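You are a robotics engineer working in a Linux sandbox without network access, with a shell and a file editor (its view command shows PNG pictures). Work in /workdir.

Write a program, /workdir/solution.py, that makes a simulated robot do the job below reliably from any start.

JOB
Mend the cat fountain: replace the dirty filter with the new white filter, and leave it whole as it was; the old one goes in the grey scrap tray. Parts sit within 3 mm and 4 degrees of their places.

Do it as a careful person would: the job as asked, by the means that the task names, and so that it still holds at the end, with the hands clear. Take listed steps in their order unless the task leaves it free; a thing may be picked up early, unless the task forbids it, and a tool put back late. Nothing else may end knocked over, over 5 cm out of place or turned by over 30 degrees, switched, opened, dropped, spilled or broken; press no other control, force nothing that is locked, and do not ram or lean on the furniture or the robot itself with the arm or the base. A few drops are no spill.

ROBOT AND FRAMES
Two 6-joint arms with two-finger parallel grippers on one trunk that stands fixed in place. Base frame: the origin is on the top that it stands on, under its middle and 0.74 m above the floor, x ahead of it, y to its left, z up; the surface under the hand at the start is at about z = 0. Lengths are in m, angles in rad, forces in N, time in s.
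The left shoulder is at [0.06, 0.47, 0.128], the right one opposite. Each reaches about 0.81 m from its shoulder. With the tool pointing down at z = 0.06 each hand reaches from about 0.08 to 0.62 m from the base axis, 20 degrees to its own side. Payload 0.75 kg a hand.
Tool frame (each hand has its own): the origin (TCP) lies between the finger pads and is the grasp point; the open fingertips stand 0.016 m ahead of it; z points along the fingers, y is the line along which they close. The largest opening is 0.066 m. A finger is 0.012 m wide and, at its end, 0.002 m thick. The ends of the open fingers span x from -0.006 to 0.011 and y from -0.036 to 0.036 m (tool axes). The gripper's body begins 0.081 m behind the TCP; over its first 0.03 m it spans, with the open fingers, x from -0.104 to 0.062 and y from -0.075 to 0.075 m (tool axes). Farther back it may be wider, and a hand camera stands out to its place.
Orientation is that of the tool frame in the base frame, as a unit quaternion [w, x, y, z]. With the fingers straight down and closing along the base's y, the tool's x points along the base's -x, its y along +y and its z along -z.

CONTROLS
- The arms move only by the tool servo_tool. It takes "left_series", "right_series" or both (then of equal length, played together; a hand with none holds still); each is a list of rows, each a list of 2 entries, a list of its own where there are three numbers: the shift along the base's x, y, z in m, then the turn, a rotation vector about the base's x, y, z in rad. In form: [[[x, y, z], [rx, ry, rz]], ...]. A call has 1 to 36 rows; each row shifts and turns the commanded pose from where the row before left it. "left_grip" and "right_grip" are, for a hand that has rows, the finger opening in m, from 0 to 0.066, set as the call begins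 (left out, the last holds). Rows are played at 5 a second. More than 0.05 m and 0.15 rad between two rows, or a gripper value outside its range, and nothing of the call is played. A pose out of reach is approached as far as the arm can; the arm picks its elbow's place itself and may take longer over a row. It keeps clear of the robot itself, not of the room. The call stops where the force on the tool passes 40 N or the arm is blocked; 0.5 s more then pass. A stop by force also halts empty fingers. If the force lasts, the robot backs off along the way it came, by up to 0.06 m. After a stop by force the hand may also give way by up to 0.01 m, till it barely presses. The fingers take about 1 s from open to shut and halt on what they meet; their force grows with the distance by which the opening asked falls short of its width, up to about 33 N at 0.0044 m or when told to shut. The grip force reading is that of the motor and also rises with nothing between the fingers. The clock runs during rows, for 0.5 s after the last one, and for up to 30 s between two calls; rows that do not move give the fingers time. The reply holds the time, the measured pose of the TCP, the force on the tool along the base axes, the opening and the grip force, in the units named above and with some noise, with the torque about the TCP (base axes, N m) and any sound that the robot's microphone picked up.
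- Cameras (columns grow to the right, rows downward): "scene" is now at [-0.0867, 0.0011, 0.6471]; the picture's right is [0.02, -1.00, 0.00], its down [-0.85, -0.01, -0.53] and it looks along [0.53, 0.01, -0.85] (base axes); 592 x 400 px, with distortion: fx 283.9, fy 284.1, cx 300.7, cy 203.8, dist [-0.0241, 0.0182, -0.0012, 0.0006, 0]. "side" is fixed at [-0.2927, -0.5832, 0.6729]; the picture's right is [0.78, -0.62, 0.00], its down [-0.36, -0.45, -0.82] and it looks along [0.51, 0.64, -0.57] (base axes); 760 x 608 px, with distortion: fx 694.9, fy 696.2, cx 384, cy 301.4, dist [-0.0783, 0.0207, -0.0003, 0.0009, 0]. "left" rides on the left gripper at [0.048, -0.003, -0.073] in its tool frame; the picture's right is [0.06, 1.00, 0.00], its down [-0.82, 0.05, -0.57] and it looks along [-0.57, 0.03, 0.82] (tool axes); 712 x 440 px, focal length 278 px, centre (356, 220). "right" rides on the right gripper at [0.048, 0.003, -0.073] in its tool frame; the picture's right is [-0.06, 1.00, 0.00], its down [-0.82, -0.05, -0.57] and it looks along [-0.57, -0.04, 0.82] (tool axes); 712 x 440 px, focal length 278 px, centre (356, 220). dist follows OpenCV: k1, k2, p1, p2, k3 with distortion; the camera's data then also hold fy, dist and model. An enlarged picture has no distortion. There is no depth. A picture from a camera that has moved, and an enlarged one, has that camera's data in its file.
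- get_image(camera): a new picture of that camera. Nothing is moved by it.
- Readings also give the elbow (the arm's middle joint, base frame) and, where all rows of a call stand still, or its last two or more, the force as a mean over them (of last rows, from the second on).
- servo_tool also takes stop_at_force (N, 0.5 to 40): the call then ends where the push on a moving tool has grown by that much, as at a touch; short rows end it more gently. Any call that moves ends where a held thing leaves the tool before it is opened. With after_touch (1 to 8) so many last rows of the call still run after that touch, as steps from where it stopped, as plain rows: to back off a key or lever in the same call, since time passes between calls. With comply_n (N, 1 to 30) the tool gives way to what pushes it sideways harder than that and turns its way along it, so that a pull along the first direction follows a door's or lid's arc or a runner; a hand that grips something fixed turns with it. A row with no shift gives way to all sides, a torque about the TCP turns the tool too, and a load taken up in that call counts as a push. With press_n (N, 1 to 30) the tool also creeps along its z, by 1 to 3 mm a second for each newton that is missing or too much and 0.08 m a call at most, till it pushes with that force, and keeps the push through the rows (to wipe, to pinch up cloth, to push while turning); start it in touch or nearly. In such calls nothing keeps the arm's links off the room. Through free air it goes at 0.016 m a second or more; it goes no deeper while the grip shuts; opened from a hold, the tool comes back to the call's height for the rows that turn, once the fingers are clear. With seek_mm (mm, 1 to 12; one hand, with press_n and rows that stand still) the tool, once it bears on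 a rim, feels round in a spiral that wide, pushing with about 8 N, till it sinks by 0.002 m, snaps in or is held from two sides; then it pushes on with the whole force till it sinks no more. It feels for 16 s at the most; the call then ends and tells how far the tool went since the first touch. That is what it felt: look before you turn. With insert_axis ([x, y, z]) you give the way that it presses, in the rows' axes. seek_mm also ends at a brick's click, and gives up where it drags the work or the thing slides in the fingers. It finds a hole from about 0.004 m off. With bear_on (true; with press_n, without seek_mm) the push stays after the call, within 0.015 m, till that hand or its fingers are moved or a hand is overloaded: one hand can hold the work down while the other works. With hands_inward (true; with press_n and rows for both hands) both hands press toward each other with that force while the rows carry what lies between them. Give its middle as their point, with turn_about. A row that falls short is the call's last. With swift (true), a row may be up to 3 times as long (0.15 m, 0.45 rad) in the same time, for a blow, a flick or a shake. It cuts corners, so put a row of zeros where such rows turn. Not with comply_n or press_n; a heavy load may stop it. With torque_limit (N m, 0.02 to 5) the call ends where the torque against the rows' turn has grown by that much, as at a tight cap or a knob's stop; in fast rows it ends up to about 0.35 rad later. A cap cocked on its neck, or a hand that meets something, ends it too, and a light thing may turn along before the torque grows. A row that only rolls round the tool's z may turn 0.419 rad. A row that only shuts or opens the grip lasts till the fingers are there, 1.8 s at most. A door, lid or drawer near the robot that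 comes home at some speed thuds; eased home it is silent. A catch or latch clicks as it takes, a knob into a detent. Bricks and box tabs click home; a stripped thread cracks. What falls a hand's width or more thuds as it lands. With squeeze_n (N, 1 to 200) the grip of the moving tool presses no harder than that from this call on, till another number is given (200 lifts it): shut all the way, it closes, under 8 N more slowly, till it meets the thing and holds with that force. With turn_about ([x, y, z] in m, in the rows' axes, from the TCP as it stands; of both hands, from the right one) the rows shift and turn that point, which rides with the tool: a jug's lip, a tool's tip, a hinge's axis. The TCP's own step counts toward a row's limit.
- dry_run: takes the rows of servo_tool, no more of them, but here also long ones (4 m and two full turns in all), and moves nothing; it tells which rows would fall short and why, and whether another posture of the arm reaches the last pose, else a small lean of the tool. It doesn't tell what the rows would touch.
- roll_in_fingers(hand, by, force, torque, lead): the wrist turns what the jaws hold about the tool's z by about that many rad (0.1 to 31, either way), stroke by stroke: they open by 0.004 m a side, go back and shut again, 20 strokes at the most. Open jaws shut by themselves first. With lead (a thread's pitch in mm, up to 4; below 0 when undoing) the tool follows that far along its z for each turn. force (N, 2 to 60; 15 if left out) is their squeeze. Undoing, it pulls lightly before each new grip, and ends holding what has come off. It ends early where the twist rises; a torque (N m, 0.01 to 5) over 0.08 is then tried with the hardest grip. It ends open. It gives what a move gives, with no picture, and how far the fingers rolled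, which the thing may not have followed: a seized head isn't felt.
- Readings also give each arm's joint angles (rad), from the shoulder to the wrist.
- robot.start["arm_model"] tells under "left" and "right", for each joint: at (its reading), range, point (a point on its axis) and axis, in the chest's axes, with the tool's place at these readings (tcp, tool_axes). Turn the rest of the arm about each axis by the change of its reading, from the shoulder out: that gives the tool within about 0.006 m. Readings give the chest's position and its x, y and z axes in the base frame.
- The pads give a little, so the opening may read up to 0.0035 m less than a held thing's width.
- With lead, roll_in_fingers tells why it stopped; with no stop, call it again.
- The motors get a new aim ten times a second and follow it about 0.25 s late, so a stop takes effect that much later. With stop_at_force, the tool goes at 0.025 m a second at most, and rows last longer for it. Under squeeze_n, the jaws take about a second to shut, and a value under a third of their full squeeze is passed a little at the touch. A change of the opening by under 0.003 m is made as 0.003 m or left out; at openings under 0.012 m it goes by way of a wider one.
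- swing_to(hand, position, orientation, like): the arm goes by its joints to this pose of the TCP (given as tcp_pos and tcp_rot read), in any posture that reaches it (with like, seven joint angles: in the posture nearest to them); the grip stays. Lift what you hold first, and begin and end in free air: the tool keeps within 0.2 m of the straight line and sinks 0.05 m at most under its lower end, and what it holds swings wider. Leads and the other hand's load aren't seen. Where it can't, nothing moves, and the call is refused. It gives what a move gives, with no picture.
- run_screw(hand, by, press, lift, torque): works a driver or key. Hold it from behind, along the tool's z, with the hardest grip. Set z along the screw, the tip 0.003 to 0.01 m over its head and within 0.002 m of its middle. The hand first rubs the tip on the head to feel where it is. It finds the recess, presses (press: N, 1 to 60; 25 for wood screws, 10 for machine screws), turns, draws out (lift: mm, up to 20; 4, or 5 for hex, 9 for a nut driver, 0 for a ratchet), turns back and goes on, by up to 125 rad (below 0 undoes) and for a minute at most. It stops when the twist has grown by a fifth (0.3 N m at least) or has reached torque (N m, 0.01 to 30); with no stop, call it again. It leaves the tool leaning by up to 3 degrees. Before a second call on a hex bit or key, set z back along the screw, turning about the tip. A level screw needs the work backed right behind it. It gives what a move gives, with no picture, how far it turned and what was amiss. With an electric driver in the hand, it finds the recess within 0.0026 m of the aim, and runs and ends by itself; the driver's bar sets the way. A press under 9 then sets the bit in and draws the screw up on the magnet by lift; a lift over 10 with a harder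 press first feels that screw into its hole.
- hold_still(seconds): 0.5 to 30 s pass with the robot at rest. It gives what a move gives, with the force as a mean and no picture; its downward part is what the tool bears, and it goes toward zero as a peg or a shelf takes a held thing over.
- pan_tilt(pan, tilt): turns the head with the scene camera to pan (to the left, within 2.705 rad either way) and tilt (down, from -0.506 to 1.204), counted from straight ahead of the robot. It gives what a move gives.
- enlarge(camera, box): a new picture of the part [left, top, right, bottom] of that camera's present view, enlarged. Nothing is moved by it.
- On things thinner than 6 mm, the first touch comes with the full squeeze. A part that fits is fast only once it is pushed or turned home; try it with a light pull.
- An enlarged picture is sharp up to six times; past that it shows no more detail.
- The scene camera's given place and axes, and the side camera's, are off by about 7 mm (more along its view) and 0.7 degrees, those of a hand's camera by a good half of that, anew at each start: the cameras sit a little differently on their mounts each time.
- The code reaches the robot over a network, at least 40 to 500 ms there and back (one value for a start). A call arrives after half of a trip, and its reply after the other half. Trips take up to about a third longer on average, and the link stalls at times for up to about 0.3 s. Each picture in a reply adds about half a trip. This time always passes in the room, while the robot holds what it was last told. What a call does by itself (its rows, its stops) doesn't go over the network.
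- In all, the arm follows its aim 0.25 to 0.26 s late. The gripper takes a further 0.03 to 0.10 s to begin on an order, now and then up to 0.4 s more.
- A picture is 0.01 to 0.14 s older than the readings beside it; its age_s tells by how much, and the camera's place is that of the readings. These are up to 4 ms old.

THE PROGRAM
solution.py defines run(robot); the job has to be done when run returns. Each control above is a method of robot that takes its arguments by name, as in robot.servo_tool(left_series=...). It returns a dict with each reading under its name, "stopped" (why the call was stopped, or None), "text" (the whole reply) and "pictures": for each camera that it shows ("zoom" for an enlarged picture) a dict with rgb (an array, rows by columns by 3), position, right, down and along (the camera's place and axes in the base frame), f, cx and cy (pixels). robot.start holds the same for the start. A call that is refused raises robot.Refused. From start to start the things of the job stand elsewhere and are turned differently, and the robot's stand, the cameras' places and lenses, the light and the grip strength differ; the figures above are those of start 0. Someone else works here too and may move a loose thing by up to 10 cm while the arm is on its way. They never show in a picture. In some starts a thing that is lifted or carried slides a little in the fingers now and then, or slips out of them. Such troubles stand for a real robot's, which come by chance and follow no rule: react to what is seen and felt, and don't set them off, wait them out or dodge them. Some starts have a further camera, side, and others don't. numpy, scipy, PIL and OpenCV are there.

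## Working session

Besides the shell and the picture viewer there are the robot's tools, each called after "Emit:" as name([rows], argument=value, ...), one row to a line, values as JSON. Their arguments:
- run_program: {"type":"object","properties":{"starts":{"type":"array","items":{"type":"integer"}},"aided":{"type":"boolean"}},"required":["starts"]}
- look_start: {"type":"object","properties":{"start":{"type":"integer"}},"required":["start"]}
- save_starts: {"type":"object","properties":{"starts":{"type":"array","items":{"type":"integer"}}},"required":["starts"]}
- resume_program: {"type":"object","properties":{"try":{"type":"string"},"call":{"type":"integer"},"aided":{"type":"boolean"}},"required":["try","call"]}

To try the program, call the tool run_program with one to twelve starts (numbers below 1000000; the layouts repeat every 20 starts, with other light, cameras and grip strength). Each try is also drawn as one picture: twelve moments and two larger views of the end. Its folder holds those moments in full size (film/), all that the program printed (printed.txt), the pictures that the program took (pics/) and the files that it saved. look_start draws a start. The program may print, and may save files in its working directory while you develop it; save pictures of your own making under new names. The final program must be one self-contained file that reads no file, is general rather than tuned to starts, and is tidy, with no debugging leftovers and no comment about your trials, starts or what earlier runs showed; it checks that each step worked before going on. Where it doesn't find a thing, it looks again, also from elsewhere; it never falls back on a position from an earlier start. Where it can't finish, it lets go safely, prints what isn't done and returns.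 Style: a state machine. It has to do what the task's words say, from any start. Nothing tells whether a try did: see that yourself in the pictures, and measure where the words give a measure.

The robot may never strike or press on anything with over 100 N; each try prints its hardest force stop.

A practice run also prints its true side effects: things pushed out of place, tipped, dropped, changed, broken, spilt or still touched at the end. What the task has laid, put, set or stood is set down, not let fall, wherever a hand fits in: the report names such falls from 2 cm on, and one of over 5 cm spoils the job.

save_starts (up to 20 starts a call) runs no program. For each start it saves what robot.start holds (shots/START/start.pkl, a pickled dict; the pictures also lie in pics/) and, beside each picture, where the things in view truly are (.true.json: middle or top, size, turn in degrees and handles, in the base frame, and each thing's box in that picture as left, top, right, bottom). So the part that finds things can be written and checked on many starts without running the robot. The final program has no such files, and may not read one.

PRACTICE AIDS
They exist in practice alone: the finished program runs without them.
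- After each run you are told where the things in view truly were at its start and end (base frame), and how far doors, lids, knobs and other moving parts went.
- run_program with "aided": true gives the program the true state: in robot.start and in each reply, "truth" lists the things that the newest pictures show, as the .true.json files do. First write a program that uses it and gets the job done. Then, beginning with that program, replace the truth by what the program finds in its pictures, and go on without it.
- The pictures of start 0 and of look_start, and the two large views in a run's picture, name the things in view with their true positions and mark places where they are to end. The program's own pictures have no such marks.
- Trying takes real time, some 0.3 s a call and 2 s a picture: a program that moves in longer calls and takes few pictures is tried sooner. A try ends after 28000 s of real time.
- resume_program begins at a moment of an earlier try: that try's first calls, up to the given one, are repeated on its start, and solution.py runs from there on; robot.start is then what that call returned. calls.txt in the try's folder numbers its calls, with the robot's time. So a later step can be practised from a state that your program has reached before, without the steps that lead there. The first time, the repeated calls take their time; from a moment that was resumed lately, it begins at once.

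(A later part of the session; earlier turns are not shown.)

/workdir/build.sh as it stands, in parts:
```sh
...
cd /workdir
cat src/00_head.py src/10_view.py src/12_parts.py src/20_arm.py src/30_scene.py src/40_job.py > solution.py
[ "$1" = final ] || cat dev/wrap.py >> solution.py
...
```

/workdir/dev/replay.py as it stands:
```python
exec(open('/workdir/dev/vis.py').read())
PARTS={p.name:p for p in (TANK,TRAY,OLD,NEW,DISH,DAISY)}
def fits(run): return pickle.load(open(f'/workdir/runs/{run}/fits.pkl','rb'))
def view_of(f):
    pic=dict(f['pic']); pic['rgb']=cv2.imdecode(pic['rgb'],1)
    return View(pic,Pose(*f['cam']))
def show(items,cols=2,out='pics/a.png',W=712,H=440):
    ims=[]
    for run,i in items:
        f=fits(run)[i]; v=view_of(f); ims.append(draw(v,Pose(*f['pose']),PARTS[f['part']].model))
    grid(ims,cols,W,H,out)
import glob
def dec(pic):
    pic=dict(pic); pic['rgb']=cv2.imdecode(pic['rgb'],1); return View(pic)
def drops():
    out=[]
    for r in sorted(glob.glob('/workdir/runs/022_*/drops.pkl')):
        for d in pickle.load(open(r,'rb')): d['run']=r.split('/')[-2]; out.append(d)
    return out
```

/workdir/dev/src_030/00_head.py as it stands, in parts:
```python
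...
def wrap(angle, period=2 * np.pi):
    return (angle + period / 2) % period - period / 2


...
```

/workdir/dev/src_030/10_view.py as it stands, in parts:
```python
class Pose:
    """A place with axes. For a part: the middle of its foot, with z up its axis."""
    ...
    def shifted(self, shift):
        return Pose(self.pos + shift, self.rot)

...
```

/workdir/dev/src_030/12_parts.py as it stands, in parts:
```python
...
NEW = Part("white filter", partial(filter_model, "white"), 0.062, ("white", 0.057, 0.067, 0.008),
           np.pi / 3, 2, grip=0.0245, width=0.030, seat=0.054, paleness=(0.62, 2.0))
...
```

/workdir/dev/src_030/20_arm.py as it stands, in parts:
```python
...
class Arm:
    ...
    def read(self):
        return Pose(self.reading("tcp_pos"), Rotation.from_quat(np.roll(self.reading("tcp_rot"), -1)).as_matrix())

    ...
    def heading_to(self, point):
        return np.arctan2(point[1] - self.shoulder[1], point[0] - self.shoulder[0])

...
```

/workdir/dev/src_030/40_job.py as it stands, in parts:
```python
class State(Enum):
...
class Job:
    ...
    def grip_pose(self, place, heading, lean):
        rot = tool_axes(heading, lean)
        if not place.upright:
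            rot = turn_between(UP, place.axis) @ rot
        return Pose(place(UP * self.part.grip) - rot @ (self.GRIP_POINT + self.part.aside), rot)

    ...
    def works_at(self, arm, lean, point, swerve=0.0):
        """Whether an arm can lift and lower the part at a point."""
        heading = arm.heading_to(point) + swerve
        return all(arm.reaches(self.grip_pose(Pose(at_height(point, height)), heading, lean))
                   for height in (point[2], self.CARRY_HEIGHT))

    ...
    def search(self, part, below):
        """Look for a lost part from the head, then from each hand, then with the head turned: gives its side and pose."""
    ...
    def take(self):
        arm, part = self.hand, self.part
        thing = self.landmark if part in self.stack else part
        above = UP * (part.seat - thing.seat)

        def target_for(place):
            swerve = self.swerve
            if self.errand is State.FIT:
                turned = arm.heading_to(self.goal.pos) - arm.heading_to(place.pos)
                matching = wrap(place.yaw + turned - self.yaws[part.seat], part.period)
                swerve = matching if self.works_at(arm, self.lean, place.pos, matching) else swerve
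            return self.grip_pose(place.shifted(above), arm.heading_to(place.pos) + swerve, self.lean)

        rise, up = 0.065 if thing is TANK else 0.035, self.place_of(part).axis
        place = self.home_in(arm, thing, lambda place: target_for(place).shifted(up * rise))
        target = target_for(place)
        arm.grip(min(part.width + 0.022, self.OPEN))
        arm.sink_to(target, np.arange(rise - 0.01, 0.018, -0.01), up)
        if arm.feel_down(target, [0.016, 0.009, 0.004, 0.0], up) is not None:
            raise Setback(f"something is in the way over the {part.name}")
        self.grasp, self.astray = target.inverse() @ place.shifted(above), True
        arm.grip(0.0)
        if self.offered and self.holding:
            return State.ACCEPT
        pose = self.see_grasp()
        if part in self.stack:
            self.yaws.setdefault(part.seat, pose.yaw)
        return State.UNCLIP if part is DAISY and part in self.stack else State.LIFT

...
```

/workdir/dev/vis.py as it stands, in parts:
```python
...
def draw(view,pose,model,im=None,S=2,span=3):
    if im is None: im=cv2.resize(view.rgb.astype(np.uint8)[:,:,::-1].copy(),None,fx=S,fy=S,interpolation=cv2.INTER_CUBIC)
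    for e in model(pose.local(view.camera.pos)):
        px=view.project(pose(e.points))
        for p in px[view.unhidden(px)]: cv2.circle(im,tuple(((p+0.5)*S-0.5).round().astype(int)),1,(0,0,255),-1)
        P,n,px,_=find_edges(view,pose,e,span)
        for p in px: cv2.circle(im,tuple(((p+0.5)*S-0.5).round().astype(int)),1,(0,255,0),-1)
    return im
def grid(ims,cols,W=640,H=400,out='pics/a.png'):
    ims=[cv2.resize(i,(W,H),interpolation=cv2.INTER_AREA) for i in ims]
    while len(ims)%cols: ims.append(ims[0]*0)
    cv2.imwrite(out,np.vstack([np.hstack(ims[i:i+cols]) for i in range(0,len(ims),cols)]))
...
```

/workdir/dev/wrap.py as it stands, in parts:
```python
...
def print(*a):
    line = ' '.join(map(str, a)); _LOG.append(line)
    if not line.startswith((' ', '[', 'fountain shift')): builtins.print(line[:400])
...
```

Emit:
run_program(starts=[32,33,34,35,36,37,38,39,30,104,128,126], aided=true)

```text
start 32: the program ran to its end; ended at 630 s after 442 calls; force stops 0; side effects: none; picture: runs/031_start32/film.png
truly, at the start (base frame, m): fountain tank middle [0.22, 0.151, 0.064], turned -93.0 degrees; white filter middle [0.187, 0.347, 0.016], turned -106.0 degrees; teal dish middle [0.22, 0.151, 0.098], turned -93.0 degrees; daisy spout middle [0.22, 0.151, 0.131], turned -93.0 degrees; scrap top [0.286, -0.179, 0.004], turned -90.0 degrees; leaflet middle [0.513, 0.138, 0.133], turned -93.0 degrees; grey scrap tray middle [0.286, -0.179, 0.018], turned -90.0 degrees
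truly, at the end (base frame, m): fountain tank middle [0.218, 0.162, 0.064], turned -86.0 degrees; white filter middle [0.218, 0.162, 0.069], turned -150.0 degrees; teal dish middle [0.218, 0.162, 0.098], turned -92.0 degrees; daisy spout middle [0.218, 0.162, 0.131], turned -92.0 degrees; dirty filter middle [0.288, -0.179, 0.02], turned -92.0 degrees; scrap top [0.286, -0.179, 0.004], turned -90.0 degrees; grey scrap tray middle [0.286, -0.179, 0.018], turned -90.0 degrees; leaflet middle [0.513, 0.138, 0.133], turned -93.0 degrees
LIFT: the left arm stopped in row 7 (left hand): the held thing left the tool; the commanded pose is now the measured one
The fountain is whole with the white filter in it, and the dirty one is in the scrap tray.

start 33: the program ran to its end; ended at 646 s after 373 calls; force stops 0; side effects: none; picture: runs/031_start33/film.png
truly, at the start (base frame, m): fountain tank middle [0.215, 0.086, 0.064], turned -99.0 degrees; white filter middle [0.304, 0.263, 0.016], turned -83.0 degrees; teal dish middle [0.215, 0.086, 0.098], turned -99.0 degrees; daisy spout middle [0.215, 0.086, 0.131], turned -99.0 degrees; scrap top [0.321, -0.286, 0.004], turned -90.0 degrees; leaflet middle [0.506, 0.043, 0.133], turned -99.0 degrees; grey scrap tray middle [0.321, -0.286, 0.018], turned -90.0 degrees
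truly, at the end (base frame, m): fountain tank middle [0.215, 0.087, 0.064], turned -99.0 degrees; white filter middle [0.215, 0.086, 0.069], turned -97.0 degrees; teal dish middle [0.216, 0.086, 0.098], turned -98.0 degrees; daisy spout middle [0.215, 0.087, 0.131], turned -98.0 degrees; dirty filter middle [0.319, -0.283, 0.02], turned -136.0 degrees; scrap top [0.321, -0.286, 0.004], turned -90.0 degrees; grey scrap tray middle [0.321, -0.286, 0.018], turned -90.0 degrees
The fountain is whole with the white filter in it, and the dirty one is in the scrap tray.

start 34: the program ran to its end; ended at 605 s after 372 calls; force stops 0; side effects: none; picture: runs/031_start34/film.png
truly, at the start (base frame, m): fountain tank middle [0.26, 0.063, 0.064], turned -92.0 degrees; white filter middle [0.19, 0.283, 0.016], turned -76.0 degrees; teal dish middle [0.26, 0.063, 0.098], turned -92.0 degrees; daisy spout middle [0.26, 0.063, 0.131], turned -92.0 degrees; scrap top [0.321, -0.215, 0.004], turned -90.0 degrees; grey scrap tray middle [0.321, -0.215, 0.018], turned -90.0 degrees; leaflet middle [0.554, 0.05, 0.133], turned -92.0 degrees
truly, at the end (base frame, m): fountain tank middle [0.26, 0.063, 0.064], turned -92.0 degrees; white filter middle [0.26, 0.063, 0.069], turned -89.0 degrees; teal dish middle [0.26, 0.062, 0.098], turned -91.0 degrees; daisy spout middle [0.26, 0.063, 0.131], turned -93.0 degrees; dirty filter middle [0.321, -0.212, 0.02], turned -115.0 degrees; scrap top [0.321, -0.215, 0.004], turned -90.0 degrees; grey scrap tray middle [0.321, -0.215, 0.018], turned -90.0 degrees
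The fountain is whole with the white filter in it, and the dirty one is in the scrap tray.

start 35: the program ran to its end; ended at 621 s after 394 calls; force stops 0; side effects: none; picture: runs/031_start35/film.png
truly, at the start (base frame, m): fountain tank middle [0.258, 0.048, 0.064], turned -99.0 degrees; white filter middle [0.311, 0.219, 0.016], turned -90.0 degrees; teal dish middle [0.258, 0.048, 0.098], turned -99.0 degrees; daisy spout middle [0.258, 0.048, 0.131], turned -99.0 degrees; scrap top [0.321, -0.286, 0.004], turned -90.0 degrees; leaflet middle [0.548, 0.004, 0.133], turned -99.0 degrees; grey scrap tray middle [0.321, -0.286, 0.018], turned -90.0 degrees
truly, at the end (base frame, m): fountain tank middle [0.258, 0.048, 0.064], turned -99.0 degrees; white filter middle [0.258, 0.048, 0.069], turned -101.0 degrees; teal dish middle [0.258, 0.047, 0.098], turned -98.0 degrees; daisy spout middle [0.258, 0.048, 0.131], turned -98.0 degrees; dirty filter middle [0.32, -0.282, 0.02], turned -130.0 degrees; scrap top [0.321, -0.286, 0.004], turned -90.0 degrees; grey scrap tray middle [0.321, -0.286, 0.018], turned -90.0 degrees
TAKE: the daisy is not where it was
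The fountain is whole with the white filter in it, and the dirty one is in the scrap tray.

start 36: the program ran to its end; ended at 535 s after 368 calls; force stops 0; side effects: none; picture: runs/031_start36/film.png
truly, at the start (base frame, m): fountain tank middle [0.189, 0.073, 0.064], turned -104.0 degrees; white filter middle [0.272, 0.237, 0.016], turned -75.0 degrees; teal dish middle [0.189, 0.073, 0.098], turned -104.0 degrees; daisy spout middle [0.189, 0.073, 0.131], turned -104.0 degrees; scrap top [0.25, -0.286, 0.004], turned -90.0 degrees; leaflet middle [0.474, 0.004, 0.133], turned -104.0 degrees; grey scrap tray middle [0.25, -0.286, 0.018], turned -90.0 degrees
truly, at the end (base frame, m): fountain tank middle [0.189, 0.073, 0.064], turned -103.0 degrees; white filter middle [0.189, 0.072, 0.069], turned -100.0 degrees; teal dish middle [0.189, 0.073, 0.098], turned -114.0 degrees; daisy spout middle [0.189, 0.073, 0.131], turned -103.0 degrees; dirty filter middle [0.246, -0.284, 0.02], turned -132.0 degrees; scrap top [0.25, -0.286, 0.004], turned -90.0 degrees; grey scrap tray middle [0.25, -0.286, 0.018], turned -90.0 degrees
The fountain is whole with the white filter in it, and the dirty one is in the scrap tray.

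start 37: the program ran to its end; ended at 608 s after 389 calls; force stops 0; side effects: none; picture: runs/031_start37/film.png
truly, at the start (base frame, m): fountain tank middle [0.259, 0.024, 0.064], turned -78.0 degrees; white filter middle [0.26, 0.252, 0.016], turned -123.0 degrees; teal dish middle [0.259, 0.024, 0.098], turned -78.0 degrees; daisy spout middle [0.259, 0.024, 0.131], turned -78.0 degrees; scrap top [0.321, -0.286, 0.004], turned -90.0 degrees; leaflet middle [0.547, 0.083, 0.133], turned -78.0 degrees; grey scrap tray middle [0.321, -0.286, 0.018], turned -90.0 degrees
truly, at the end (base frame, m): fountain tank middle [0.259, 0.023, 0.064], turned -79.0 degrees; white filter middle [0.26, 0.023, 0.069], turned -136.0 degrees; teal dish middle [0.259, 0.023, 0.098], turned -80.0 degrees; daisy spout middle [0.259, 0.023, 0.131], turned -78.0 degrees; dirty filter middle [0.322, -0.285, 0.02], turned -112.0 degrees; scrap top [0.321, -0.286, 0.004], turned -90.0 degrees; grey scrap tray middle [0.321, -0.286, 0.018], turned -90.0 degrees
TAKE: the daisy is not where it was
The fountain is whole with the white filter in it, and the dirty one is in the scrap tray.

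start 38: the program ran to its end; ended at 596 s after 370 calls; force stops 0; side effects: none; picture: runs/031_start38/film.png
truly, at the start (base frame, m): fountain tank middle [0.284, -0.003, 0.064], turned -92.0 degrees; white filter middle [0.281, 0.258, 0.016], turned -57.0 degrees; teal dish middle [0.284, -0.003, 0.098], turned -92.0 degrees; daisy spout middle [0.284, -0.003, 0.131], turned -92.0 degrees; scrap top [0.321, -0.286, 0.004], turned -90.0 degrees; grey scrap tray middle [0.321, -0.286, 0.018], turned -90.0 degrees; leaflet middle [0.577, -0.013, 0.133], turned -92.0 degrees
truly, at the end (base frame, m): fountain tank middle [0.284, -0.003, 0.064], turned -92.0 degrees; white filter middle [0.284, -0.003, 0.069], turned -96.0 degrees; teal dish middle [0.284, -0.003, 0.098], turned -92.0 degrees; daisy spout middle [0.284, -0.003, 0.131], turned -88.0 degrees; dirty filter middle [0.321, -0.286, 0.02], turned -122.0 degrees; scrap top [0.321, -0.286, 0.004], turned -90.0 degrees; grey scrap tray middle [0.321, -0.286, 0.018], turned -90.0 degrees
The fountain is whole with the white filter in it, and the dirty one is in the scrap tray.

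start 39: the program ran to its end; ended at 701 s after 382 calls; force stops 0; side effects: none; picture: runs/031_start39/film.png
truly, at the start (base frame, m): fountain tank middle [0.25, -0.08, 0.064], turned -81.0 degrees; white filter middle [0.142, 0.118, 0.016], turned -80.0 degrees; teal dish middle [0.25, -0.08, 0.098], turned -81.0 degrees; daisy spout middle [0.25, -0.08, 0.131], turned -81.0 degrees; scrap top [0.286, -0.392, 0.004], turned -90.0 degrees; grey scrap tray middle [0.286, -0.392, 0.018], turned -90.0 degrees; leaflet middle [0.54, -0.036, 0.133], turned -81.0 degrees
truly, at the end (base frame, m): fountain tank middle [0.25, -0.079, 0.064], turned -81.0 degrees; white filter middle [0.251, -0.08, 0.069], turned -79.0 degrees; teal dish middle [0.25, -0.079, 0.098], turned -81.0 degrees; daisy spout middle [0.25, -0.079, 0.131], turned -81.0 degrees; dirty filter middle [0.285, -0.388, 0.02], turned -126.0 degrees; scrap top [0.286, -0.392, 0.004], turned -90.0 degrees; grey scrap tray middle [0.286, -0.392, 0.018], turned -90.0 degrees
The fountain is whole with the white filter in it, and the dirty one is in the scrap tray.

start 30: the program ran to its end; ended at 629 s after 410 calls; force stops 0; side effects: none; picture: runs/031_start30/film.png
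truly, at the start (base frame, m): fountain tank middle [0.242, -0.02, 0.064], turned -76.0 degrees; white filter middle [0.311, 0.219, 0.016], turned -90.0 degrees; teal dish middle [0.242, -0.02, 0.098], turned -76.0 degrees; daisy spout middle [0.242, -0.02, 0.131], turned -76.0 degrees; scrap top [0.321, -0.286, 0.004], turned -90.0 degrees; leaflet middle [0.527, 0.049, 0.133], turned -76.0 degrees; grey scrap tray middle [0.321, -0.286, 0.018], turned -90.0 degrees
truly, at the end (base frame, m): fountain tank middle [0.242, -0.02, 0.064], turned -76.0 degrees; white filter middle [0.242, -0.021, 0.069], turned -145.0 degrees; teal dish middle [0.242, -0.02, 0.098], turned -77.0 degrees; daisy spout middle [0.242, -0.02, 0.131], turned -74.0 degrees; dirty filter middle [0.322, -0.283, 0.02], turned -114.0 degrees; scrap top [0.321, -0.286, 0.004], turned -90.0 degrees; grey scrap tray middle [0.321, -0.286, 0.018], turned -90.0 degrees
LIFT: the left arm stopped in row 6 (left hand): the held thing left the tool; the commanded pose is now the measured one
The fountain is whole with the white filter in it, and the dirty one is in the scrap tray.

start 104: the program ran to its end; ended at 945 s after 471 calls; force stops 0; side effects: none; picture: runs/031_start104/film.png
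truly, at the start (base frame, m): fountain tank middle [0.23, -0.004, 0.064], turned -98.0 degrees; white filter middle [0.323, 0.201, 0.016], turned -98.0 degrees; teal dish middle [0.23, -0.004, 0.098], turned -98.0 degrees; daisy spout middle [0.23, -0.004, 0.131], turned -98.0 degrees; scrap top [0.25, -0.286, 0.004], turned -90.0 degrees; grey scrap tray middle [0.25, -0.286, 0.018], turned -90.0 degrees; leaflet middle [0.521, -0.044, 0.133], turned -98.0 degrees
truly, at the end (base frame, m): fountain tank middle [0.23, -0.004, 0.064], turned -98.0 degrees; white filter middle [0.231, -0.004, 0.069], turned -93.0 degrees; teal dish middle [0.231, -0.004, 0.098], turned -85.0 degrees; daisy spout middle [0.23, -0.004, 0.131], turned -97.0 degrees; dirty filter middle [0.25, -0.285, 0.02], turned -123.0 degrees; scrap top [0.25, -0.286, 0.004], turned -90.0 degrees; grey scrap tray middle [0.25, -0.286, 0.018], turned -90.0 degrees
TAKE: the hand does not settle over the white filter
TAKE: the hand does not settle over the white filter
LIFT: the left arm stopped in row 13 (left hand): the held thing left the tool; the commanded pose is now the measured one
The fountain is whole with the white filter in it, and the dirty one is in the scrap tray.

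start 128: the program ran to its end; ended at 622 s after 383 calls; force stops 0; side effects: none; picture: runs/031_start128/film.png
truly, at the start (base frame, m): fountain tank middle [0.216, -0.113, 0.064], turned -85.0 degrees; white filter middle [0.142, 0.1, 0.016], turned -112.0 degrees; teal dish middle [0.216, -0.113, 0.098], turned -85.0 degrees; daisy spout middle [0.216, -0.113, 0.131], turned -85.0 degrees; scrap top [0.286, -0.392, 0.004], turned -90.0 degrees; grey scrap tray middle [0.286, -0.392, 0.018], turned -90.0 degrees; leaflet middle [0.508, -0.087, 0.133], turned -85.0 degrees
truly, at the end (base frame, m): fountain tank middle [0.216, -0.113, 0.064], turned -85.0 degrees; white filter middle [0.216, -0.113, 0.069], turned -87.0 degrees; teal dish middle [0.216, -0.113, 0.098], turned -86.0 degrees; daisy spout middle [0.216, -0.113, 0.131], turned -87.0 degrees; dirty filter middle [0.289, -0.394, 0.02], turned -136.0 degrees; scrap top [0.286, -0.392, 0.004], turned -90.0 degrees; grey scrap tray middle [0.286, -0.392, 0.018], turned -90.0 degrees
The fountain is whole with the white filter in it, and the dirty one is in the scrap tray.

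start 126: the program ran to its end; ended at 699 s after 369 calls; force stops 0; side effects: none; picture: runs/031_start126/film.png
truly, at the start (base frame, m): fountain tank middle [0.257, 0.085, 0.064], turned -89.0 degrees; white filter middle [0.33, 0.322, 0.016], turned -82.0 degrees; teal dish middle [0.257, 0.085, 0.098], turned -89.0 degrees; daisy spout middle [0.257, 0.085, 0.131], turned -89.0 degrees; scrap top [0.321, -0.215, 0.004], turned -90.0 degrees; grey scrap tray middle [0.321, -0.215, 0.018], turned -90.0 degrees; leaflet middle [0.55, 0.092, 0.133], turned -89.0 degrees
truly, at the end (base frame, m): fountain tank middle [0.257, 0.085, 0.064], turned -89.0 degrees; white filter middle [0.257, 0.084, 0.069], turned -89.0 degrees; teal dish middle [0.256, 0.084, 0.098], turned -88.0 degrees; daisy spout middle [0.257, 0.085, 0.131], turned -88.0 degrees; dirty filter middle [0.323, -0.213, 0.02], turned -113.0 degrees; scrap top [0.321, -0.215, 0.004], turned -90.0 degrees; grey scrap tray middle [0.321, -0.215, 0.018], turned -90.0 degrees
The fountain is whole with the white filter in it, and the dirty one is in the scrap tray.
```

```bash
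cd /workdir; python3 - <<'E'
import re
L=open('runs/031_start32/log.txt').read().split('\n'); last=None; st=''
for l in L:
    if l.startswith('['): st=l[:60]
    m=re.search(r'tank \(([^)]*)\) y(-?\d+)',l)
    if m and m.groups()!=last: last=m.groups(); print(st,'|',l.strip()[:70],'|',last)
E
echo; grep -B13 -m1 "does not settle" runs/031_start104/log.txt | cut -c1-175
```

```text
[7s #10] HOLD daisy left lean 6 swerve 0 open 0.066 daisy (2 | #16 sunk right off (1.3 -0.3 -2.5) ang [-0.4 -0.4 -0.3] daisy (220.0 1 | ('220.0 151.0 0.5', '-93')
[59s #44] UNCLIP daisy left lean 6 swerve 0 open 0.0254 dais | push left (213.8 148.9 149.9) F [2.8, -2.8, -16.8] daisy (220.0 152.0  | ('220.0 152.0 0.5', '-92')
[59s #44] UNCLIP daisy left lean 6 swerve 0 open 0.0254 dais | push left (213.7 149.2 150.0) F [1.6, -2.2, -19.4] daisy (219.0 152.0  | ('219.0 152.0 0.5', '-92')
[59s #44] UNCLIP daisy left lean 6 swerve 0 open 0.0254 dais | push left (213.6 149.2 155.5) F [0.8, 2.0, -3.7] daisy (219.0 152.0 12 | ('219.0 153.0 0.5', '-92')
[224s #162] TAKE dirty filter left lean 6 swerve 0 open 0.06 | #168 sunk left off (0.1 -0.6 0.3) ang [-0.1  0.1 -0.1] dirty (218.0 16 | ('218.0 162.0 0.5', '-86')

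    #195 fit39 hand tank d0.07 sh 0.88 n 189 at (239.3 6.5 -6.8) yaw -8 tilt 0.2 vsguess (10.6 2.0 -6.8) err (9.3 10.5 -7.3) 0.4s
    #198 sunk left off (-0.2 1.5 -1.7) ang [ 0.2 -0.2 -0.1] white (323.0 201.0 0.5) y-98 t0 | tank (230.0 -4.0 0.5) y-98 t0
    #199 fit40 hand tank d0.015 sh 0.90 n 126 at (239.1 6.7 -6.3) yaw -8 tilt 0.3 vsguess (-0.3 1.0 0.3) err (9.1 10.7 -6.8) 0.4s
[389s #199] TAKE white filter left lean 15 swerve 0 open 0.0659 white (323.0 201.0 0.5) y-98 t0
    #203 fit41 hand white d0.07 sh 0.88 n 208 at (316.9 208.9 -4.8) yaw 19 tilt 2.7 vsguess (-4.2 -1.5 -4.8) err (-6.1 7.9 -5.3) 0.8s
    #206 sunk left off (-0.3 0.5 0.8) ang [ 0.2  0.4 -0.3] white (323.0 201.0 0.5) y-98 t0 | tank (230.0 -4.0 0.5) y-98 t0
    #207 fit42 hand white d0.015 sh 0.93 n 173 at (324.5 209.5 -3.8) yaw 19 tilt 0.3 vsguess (1.6 0.6 0.0) err (1.5 8.5 -4.3) 0.7s
    #210 sunk left off (1.5 -2.2 1.4) ang [-0.5 -0.8 -0.3] white (323.0 201.0 0.5) y-98 t0 | tank (230.0 -4.0 0.5) y-98 t0
    #211 fit43 hand white d0.015 sh 0.95 n 179 at (332.0 213.7 -2.2) yaw 20 tilt 4.9 vsguess (7.3 3.9 1.6) err (9.0 12.7 -2.7) 0.1s
    #214 sunk left off (-0.9 1.4 -0.0) ang [-0.   0.9  0.1] white (323.0 201.0 0.5) y-98 t0 | tank (230.0 -4.0 0.5) y-98 t0
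    #215 fit44 hand white d0.015 sh 0.91 n 168 at (318.9 211.2 -4.3) yaw 19 tilt 4.7 vsguess (-8.8 1.5 -1.6) err (-4.1 10.2 -4.8) 0.8s
    #218 sunk left off (0.4 -2.4 0.6) ang [-0.4 -0.7 -0.1] white (323.0 201.0 0.5) y-98 t0 | tank (230.0 -4.0 0.5) y-98 t0
    #219 fit45 hand white d0.015 sh 0.94 n 178 at (331.8 213.4 -2.2) yaw 20 tilt 4.8 vsguess (7.5 3.9 2.4) err (8.8 12.4 -2.7) 0.5s
TAKE: the hand does not settle over the white filter
```

```bash
cd /workdir && awk '/TAKE dish/{f=1} f' runs/031_start32/log.txt | grep -E "^\[|heard|STOP|SIGHTING|hand dish" | head -14 | cut -c1-165; python3 - <<'E'
exec(open('/workdir/dev/replay.py').read())
F=fits('031_start104'); ims=[]
for i in (42,43,44,45):
    f=F[i]; v=view_of(f); im=draw(v,Pose(*f['pose']),NEW.model,S=3); ims.append(im[:900,500:1700])
grid(ims,2,720,540)
E
```

```text
[125s #89] TAKE dish left lean 15 swerve 0 open 0.066 dish (219.0 153.0 81.0) y-92 t0
    #92 fit15 hand dish d0.07 sh 0.95 n 273 at (216.4 152.5 82.4) yaw 3 tilt 0.6 vsguess (-2.5 -10.1 1.4) err (-2.6 -0.5 1.4) 0.1s
    #96 fit16 hand dish d0.015 sh 0.99 n 186 at (214.2 152.4 83.2) yaw 4 tilt 0.2 vsguess (-3.0 -1.0 1.0) err (-4.8 -0.6 2.2) 0.0s
    #104 fit17 hand dish d0.012 sh 0.96 n 146 at (214.5 152.4 83.0) yaw 4 tilt 0.2 vsguess (0.5 -0.8 1.7) err (-4.5 0.4 2.0) 0.0s
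[146s #104] LIFT dish left lean 15 swerve 0 open 0.0307 dish (219.0 152.0 81.0) y-92 t0
    #106 fit18 hand dish d0.012 sh 0.95 n 141 at (215.4 152.5 156.1) yaw 4 tilt 0.2 vsguess (-0.0 -0.4 0.1) err (-6.6 -0.5 3.1) 0.0s
[149s #106] PARK dish left lean 15 swerve 0 open 0.0307 dish (222.0 153.0 153.0) y-91 t0
    #109 fit19 hand dish d0.012 sh 1.00 n 153 at (360.5 450.1 61.2) yaw 65 tilt 0.1 vsguess (0.9 -0.0 -0.3) err (-0.5 0.1 1.2) 0.0s
[180s #126] SURVEY dish left lean 15 swerve 0 open 0.0657 dish (361.0 447.0 0.0) y-33 t0
[184s #134] CHOOSE dish left lean 15 swerve 0 open 0.0657 dish (361.0 447.0 0.0) y-33 t0
[184s #134] PLAN dirty filter left lean 15 swerve 0 open 0.0657 dirty (219.0 153.0 53.5) y-92 t0
[184s #134] TAKE dirty filter left lean 6 swerve 0 open 0.0657 dirty (219.0 153.0 53.5) y-92 t0
[209s #152] LIFT dirty filter left lean 6 swerve 0 open 0.0267 dirty (218.0 153.0 53.5) y-92 t0
    #153 STOPPED stopped in row 7 (left hand): the held thing left the tool; the commanded pose is now the measured one
```

View /workdir/pics/a.png

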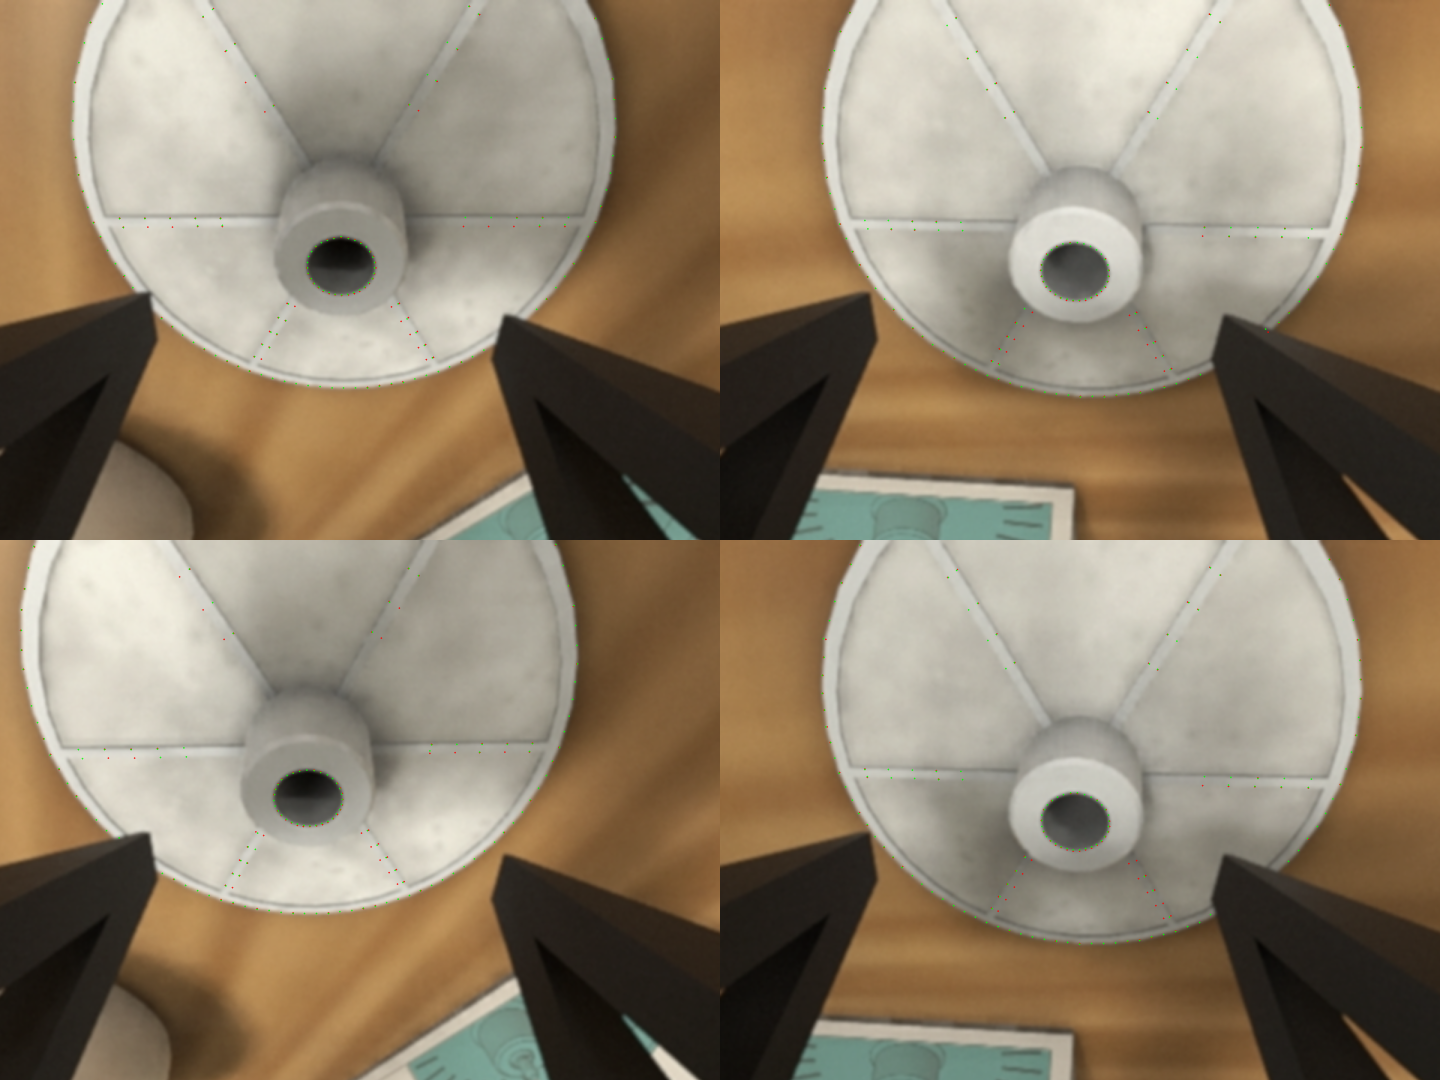

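```bash
cd /workdir && python3 - <<'E'
p='src/40_job.py'; s=open(p).read()
a=s.index("        def target_for(place):"); b=s.index("        rise, up = 0.065")
s=s[:a]+'''        def target_for(place):
            """A part that is to be fitted is gripped so that it arrives turned like the one that was on its seat."""
            heading = arm.heading_to(place.pos)
            if self.errand is State.FIT:
                arriving = place.yaw + arm.heading_to(self.goal.pos) - heading - self.swerve
                matching = self.swerve + wrap(arriving - self.yaws[part.seat], part.period)
                self.swerve = matching if self.works_at(arm, self.lean, place.pos, matching) else self.swerve
            return self.grip_pose(place.shifted(above), heading + self.swerve, self.lean)

'''+s[b:]
open(p,'w').write(s)
E
awk '/TAKE dirty/{f=1} f' runs/031_start32/log.txt | head -32 | tail -26 | cut -c1-190
```

```text
        step #148 z 97.4 off (0.4 0.1 -0.0) F [0.7, -0.3, 2.4] dirty (219.0 153.0 53.5) y-92 t0
        step #149 z 92.4 off (0.4 -0.2 -0.5) F [1.4, -1.0, 2.5] dirty (219.0 153.0 53.5) y-92 t0
        step #150 z 88.4 off (0.4 0.1 -0.3) F [0.3, -0.3, 3.1] dirty (219.0 153.0 53.5) y-92 t0
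    #150 feel left reached None off (0.4 0.1 -0.3) F [0.3, -0.3, 3.1] dirty (219.0 153.0 53.5) y-92 t0 | tank (219.0 153.0 0.5) y-92 t0
    #152 fit27 hand dirty d0.012 sh 0.79 n 78 at (213.0 152.2 55.7) yaw -26 tilt 0.4 vsguess (-0.3 0.6 1.5) err (-5.0 -0.8 2.2) 0.8s
[209s #152] LIFT dirty filter left lean 6 swerve 0 open 0.0267 dirty (218.0 153.0 53.5) y-92 t0
    #153 STOPPED stopped in row 7 (left hand): the held thing left the tool; the commanded pose is now the measured one
LIFT: the left arm stopped in row 7 (left hand): the held thing left the tool; the commanded pose is now the measured one
[212s #153] RECOVER dirty filter left lean 6 swerve 0 open 0.0136 dirty (217.0 156.0 56.5) y-93 t1
[218s #157] SURVEY dirty filter left lean 6 swerve 0 open 0.066 dirty (214.0 165.0 53.5) y-86 t0
[224s #160] TRACE dirty filter left lean 6 swerve 0 open 0.066 dirty (218.0 162.0 53.5) y-87 t0
    #161 fit28 ASLANT dirty mid (218.8 163.8 63.0) sh 0.57 n 135 at (223.8 175.6 47.0) axis [0.0761 0.0163 0.997 ] tilt 4.5 dirty (218.0 162.0 53.5) y-87 t0 1.3s
    #161 fit29 ASLANT dirty mid (218.8 163.8 63.0) sh 0.66 n 132 at (222.2 175.1 28.3) axis [0.0763 0.0198 0.9969] tilt 4.5 dirty (218.0 162.0 53.5) y-87 t0 1.2s
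    #162 fit30 ASLANT dirty mid (238.8 177.8 15.0) sh 0.77 n 181 at (218.9 173.2 51.7) axis [ 0.0059 -0.0114  0.9999] tilt 0.7 dirty (218.0 162.0 53.5) y-87 t0 1.4s
    #162 fit31 ASLANT dirty mid (238.8 177.8 15.0) sh 0.62 n 125 at (222.2 175.1 28.3) axis [0.0761 0.0225 0.9968] tilt 4.6 dirty (218.0 162.0 53.5) y-87 t0 1.2s
    #162 SIGHTING scene dirty filter sh 0.77 over False mid (218.5 172.8 67.6) tilt 1 true (218.0 162.0 69.0) t0
[224s #162] PLAN dirty filter left lean 6 swerve 0 open 0.066 dirty (218.0 162.0 53.5) y-87 t0
[224s #162] TAKE dirty filter left lean 6 swerve 0 open 0.066 dirty (218.0 162.0 53.5) y-87 t0
    #165 fit32 hand tank d0.07 sh 0.98 n 192 at (212.8 162.1 0.7) yaw 0 tilt 0.3 vsguess (-5.9 -1.7 0.7) err (-5.2 0.1 0.2) 0.1s
    #168 sunk left off (0.1 -0.6 0.3) ang [-0.1  0.1 -0.1] dirty (218.0 162.0 53.5) y-87 t0 | tank (218.0 162.0 0.5) y-86 t0
    #169 fit33 hand tank d0.015 sh 0.94 n 126 at (212.1 161.2 1.9) yaw 0 tilt 0.3 vsguess (-1.6 -0.8 1.1) err (-5.9 -0.8 1.4) 0.0s
    #174 sunk left off (0.7 -0.9 0.4) ang [-0.  -0.1 -0. ] dirty (218.0 162.0 53.5) y-87 t0 | tank (218.0 162.0 0.5) y-86 t0
        step #175 z 104.6 off (-0.5 -0.6 -0.8) F [0.0, 0.2, 3.1] dirty (218.0 162.0 53.5) y-87 t0
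        step #176 z 97.6 off (-0.5 0.7 -0.1) F [0.8, -0.7, 3.6] dirty (218.0 162.0 53.5) y-87 t0
        step #177 z 92.6 off (-0.4 1.3 -0.4) F [0.3, -0.1, 2.1] dirty (218.0 162.0 53.5) y-87 t0
        step #178 z 88.6 off (-0.5 0.9 -1.3) F [-0.9, 0.7, 2.3] dirty (218.0 162.0 53.5) y-87 t0
```

```bash
cd /workdir; ls; cat build.sh; wc -l src/*.py; cat src/00_head.py
```

```text
build.sh
dev
pics
runs
shots
solution.py
src
start0
#!/bin/bash
cd /workdir
cat src/00_head.py src/10_view.py src/12_parts.py src/20_arm.py src/30_scene.py src/40_job.py > solution.py
[ "$1" = final ] || cat dev/wrap.py >> solution.py
python3 -c "import solution" && wc -l solution.py
   54 src/00_head.py
  239 src/10_view.py
  197 src/12_parts.py
  226 src/20_arm.py
  123 src/30_scene.py
  565 src/40_job.py
 1404 total
"""Mend the cat fountain: swap the dirty filter for the white one and rebuild it."""
from contextlib import suppress
from copy import copy
from dataclasses import dataclass, replace
from enum import Enum, auto
from functools import partial
from itertools import product
from typing import Callable

import cv2
import numpy as np
from scipy import ndimage
from scipy.spatial.transform import Rotation

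UP = np.array([0.0, 0.0, 1.0])
ZERO = np.zeros(3)
TABLE_COLOUR = np.array([159.0, 117.0, 72.0])


def turn(vector):
    return Rotation.from_rotvec(vector).as_matrix()


def turn_vector(matrix):
    return Rotation.from_matrix(matrix).as_rotvec()


def unit(v):
    return v / np.linalg.norm(v)


def flat(v):
    return np.array([v[0], v[1], 0.0])


def at_height(v, z):
    return np.array([v[0], v[1], z])


def turn_between(a, b):
    """The smallest rotation that takes direction a to direction b."""
    axis = np.cross(a, b)
    size = np.linalg.norm(axis)
    return np.eye(3) if size < 1e-9 else turn(axis / size * np.arctan2(size, a @ b))


def wrap(angle, period=2 * np.pi):
    return (angle + period / 2) % period - period / 2


def tool_axes(heading, lean, roll=0.0):
    """Fingers down, tipped by lean towards heading, then rolled about themselves."""
    return turn(UP * heading) @ turn([0, -lean, 0]) @ np.diag([-1.0, 1.0, -1.0]) @ turn(UP * roll)
```

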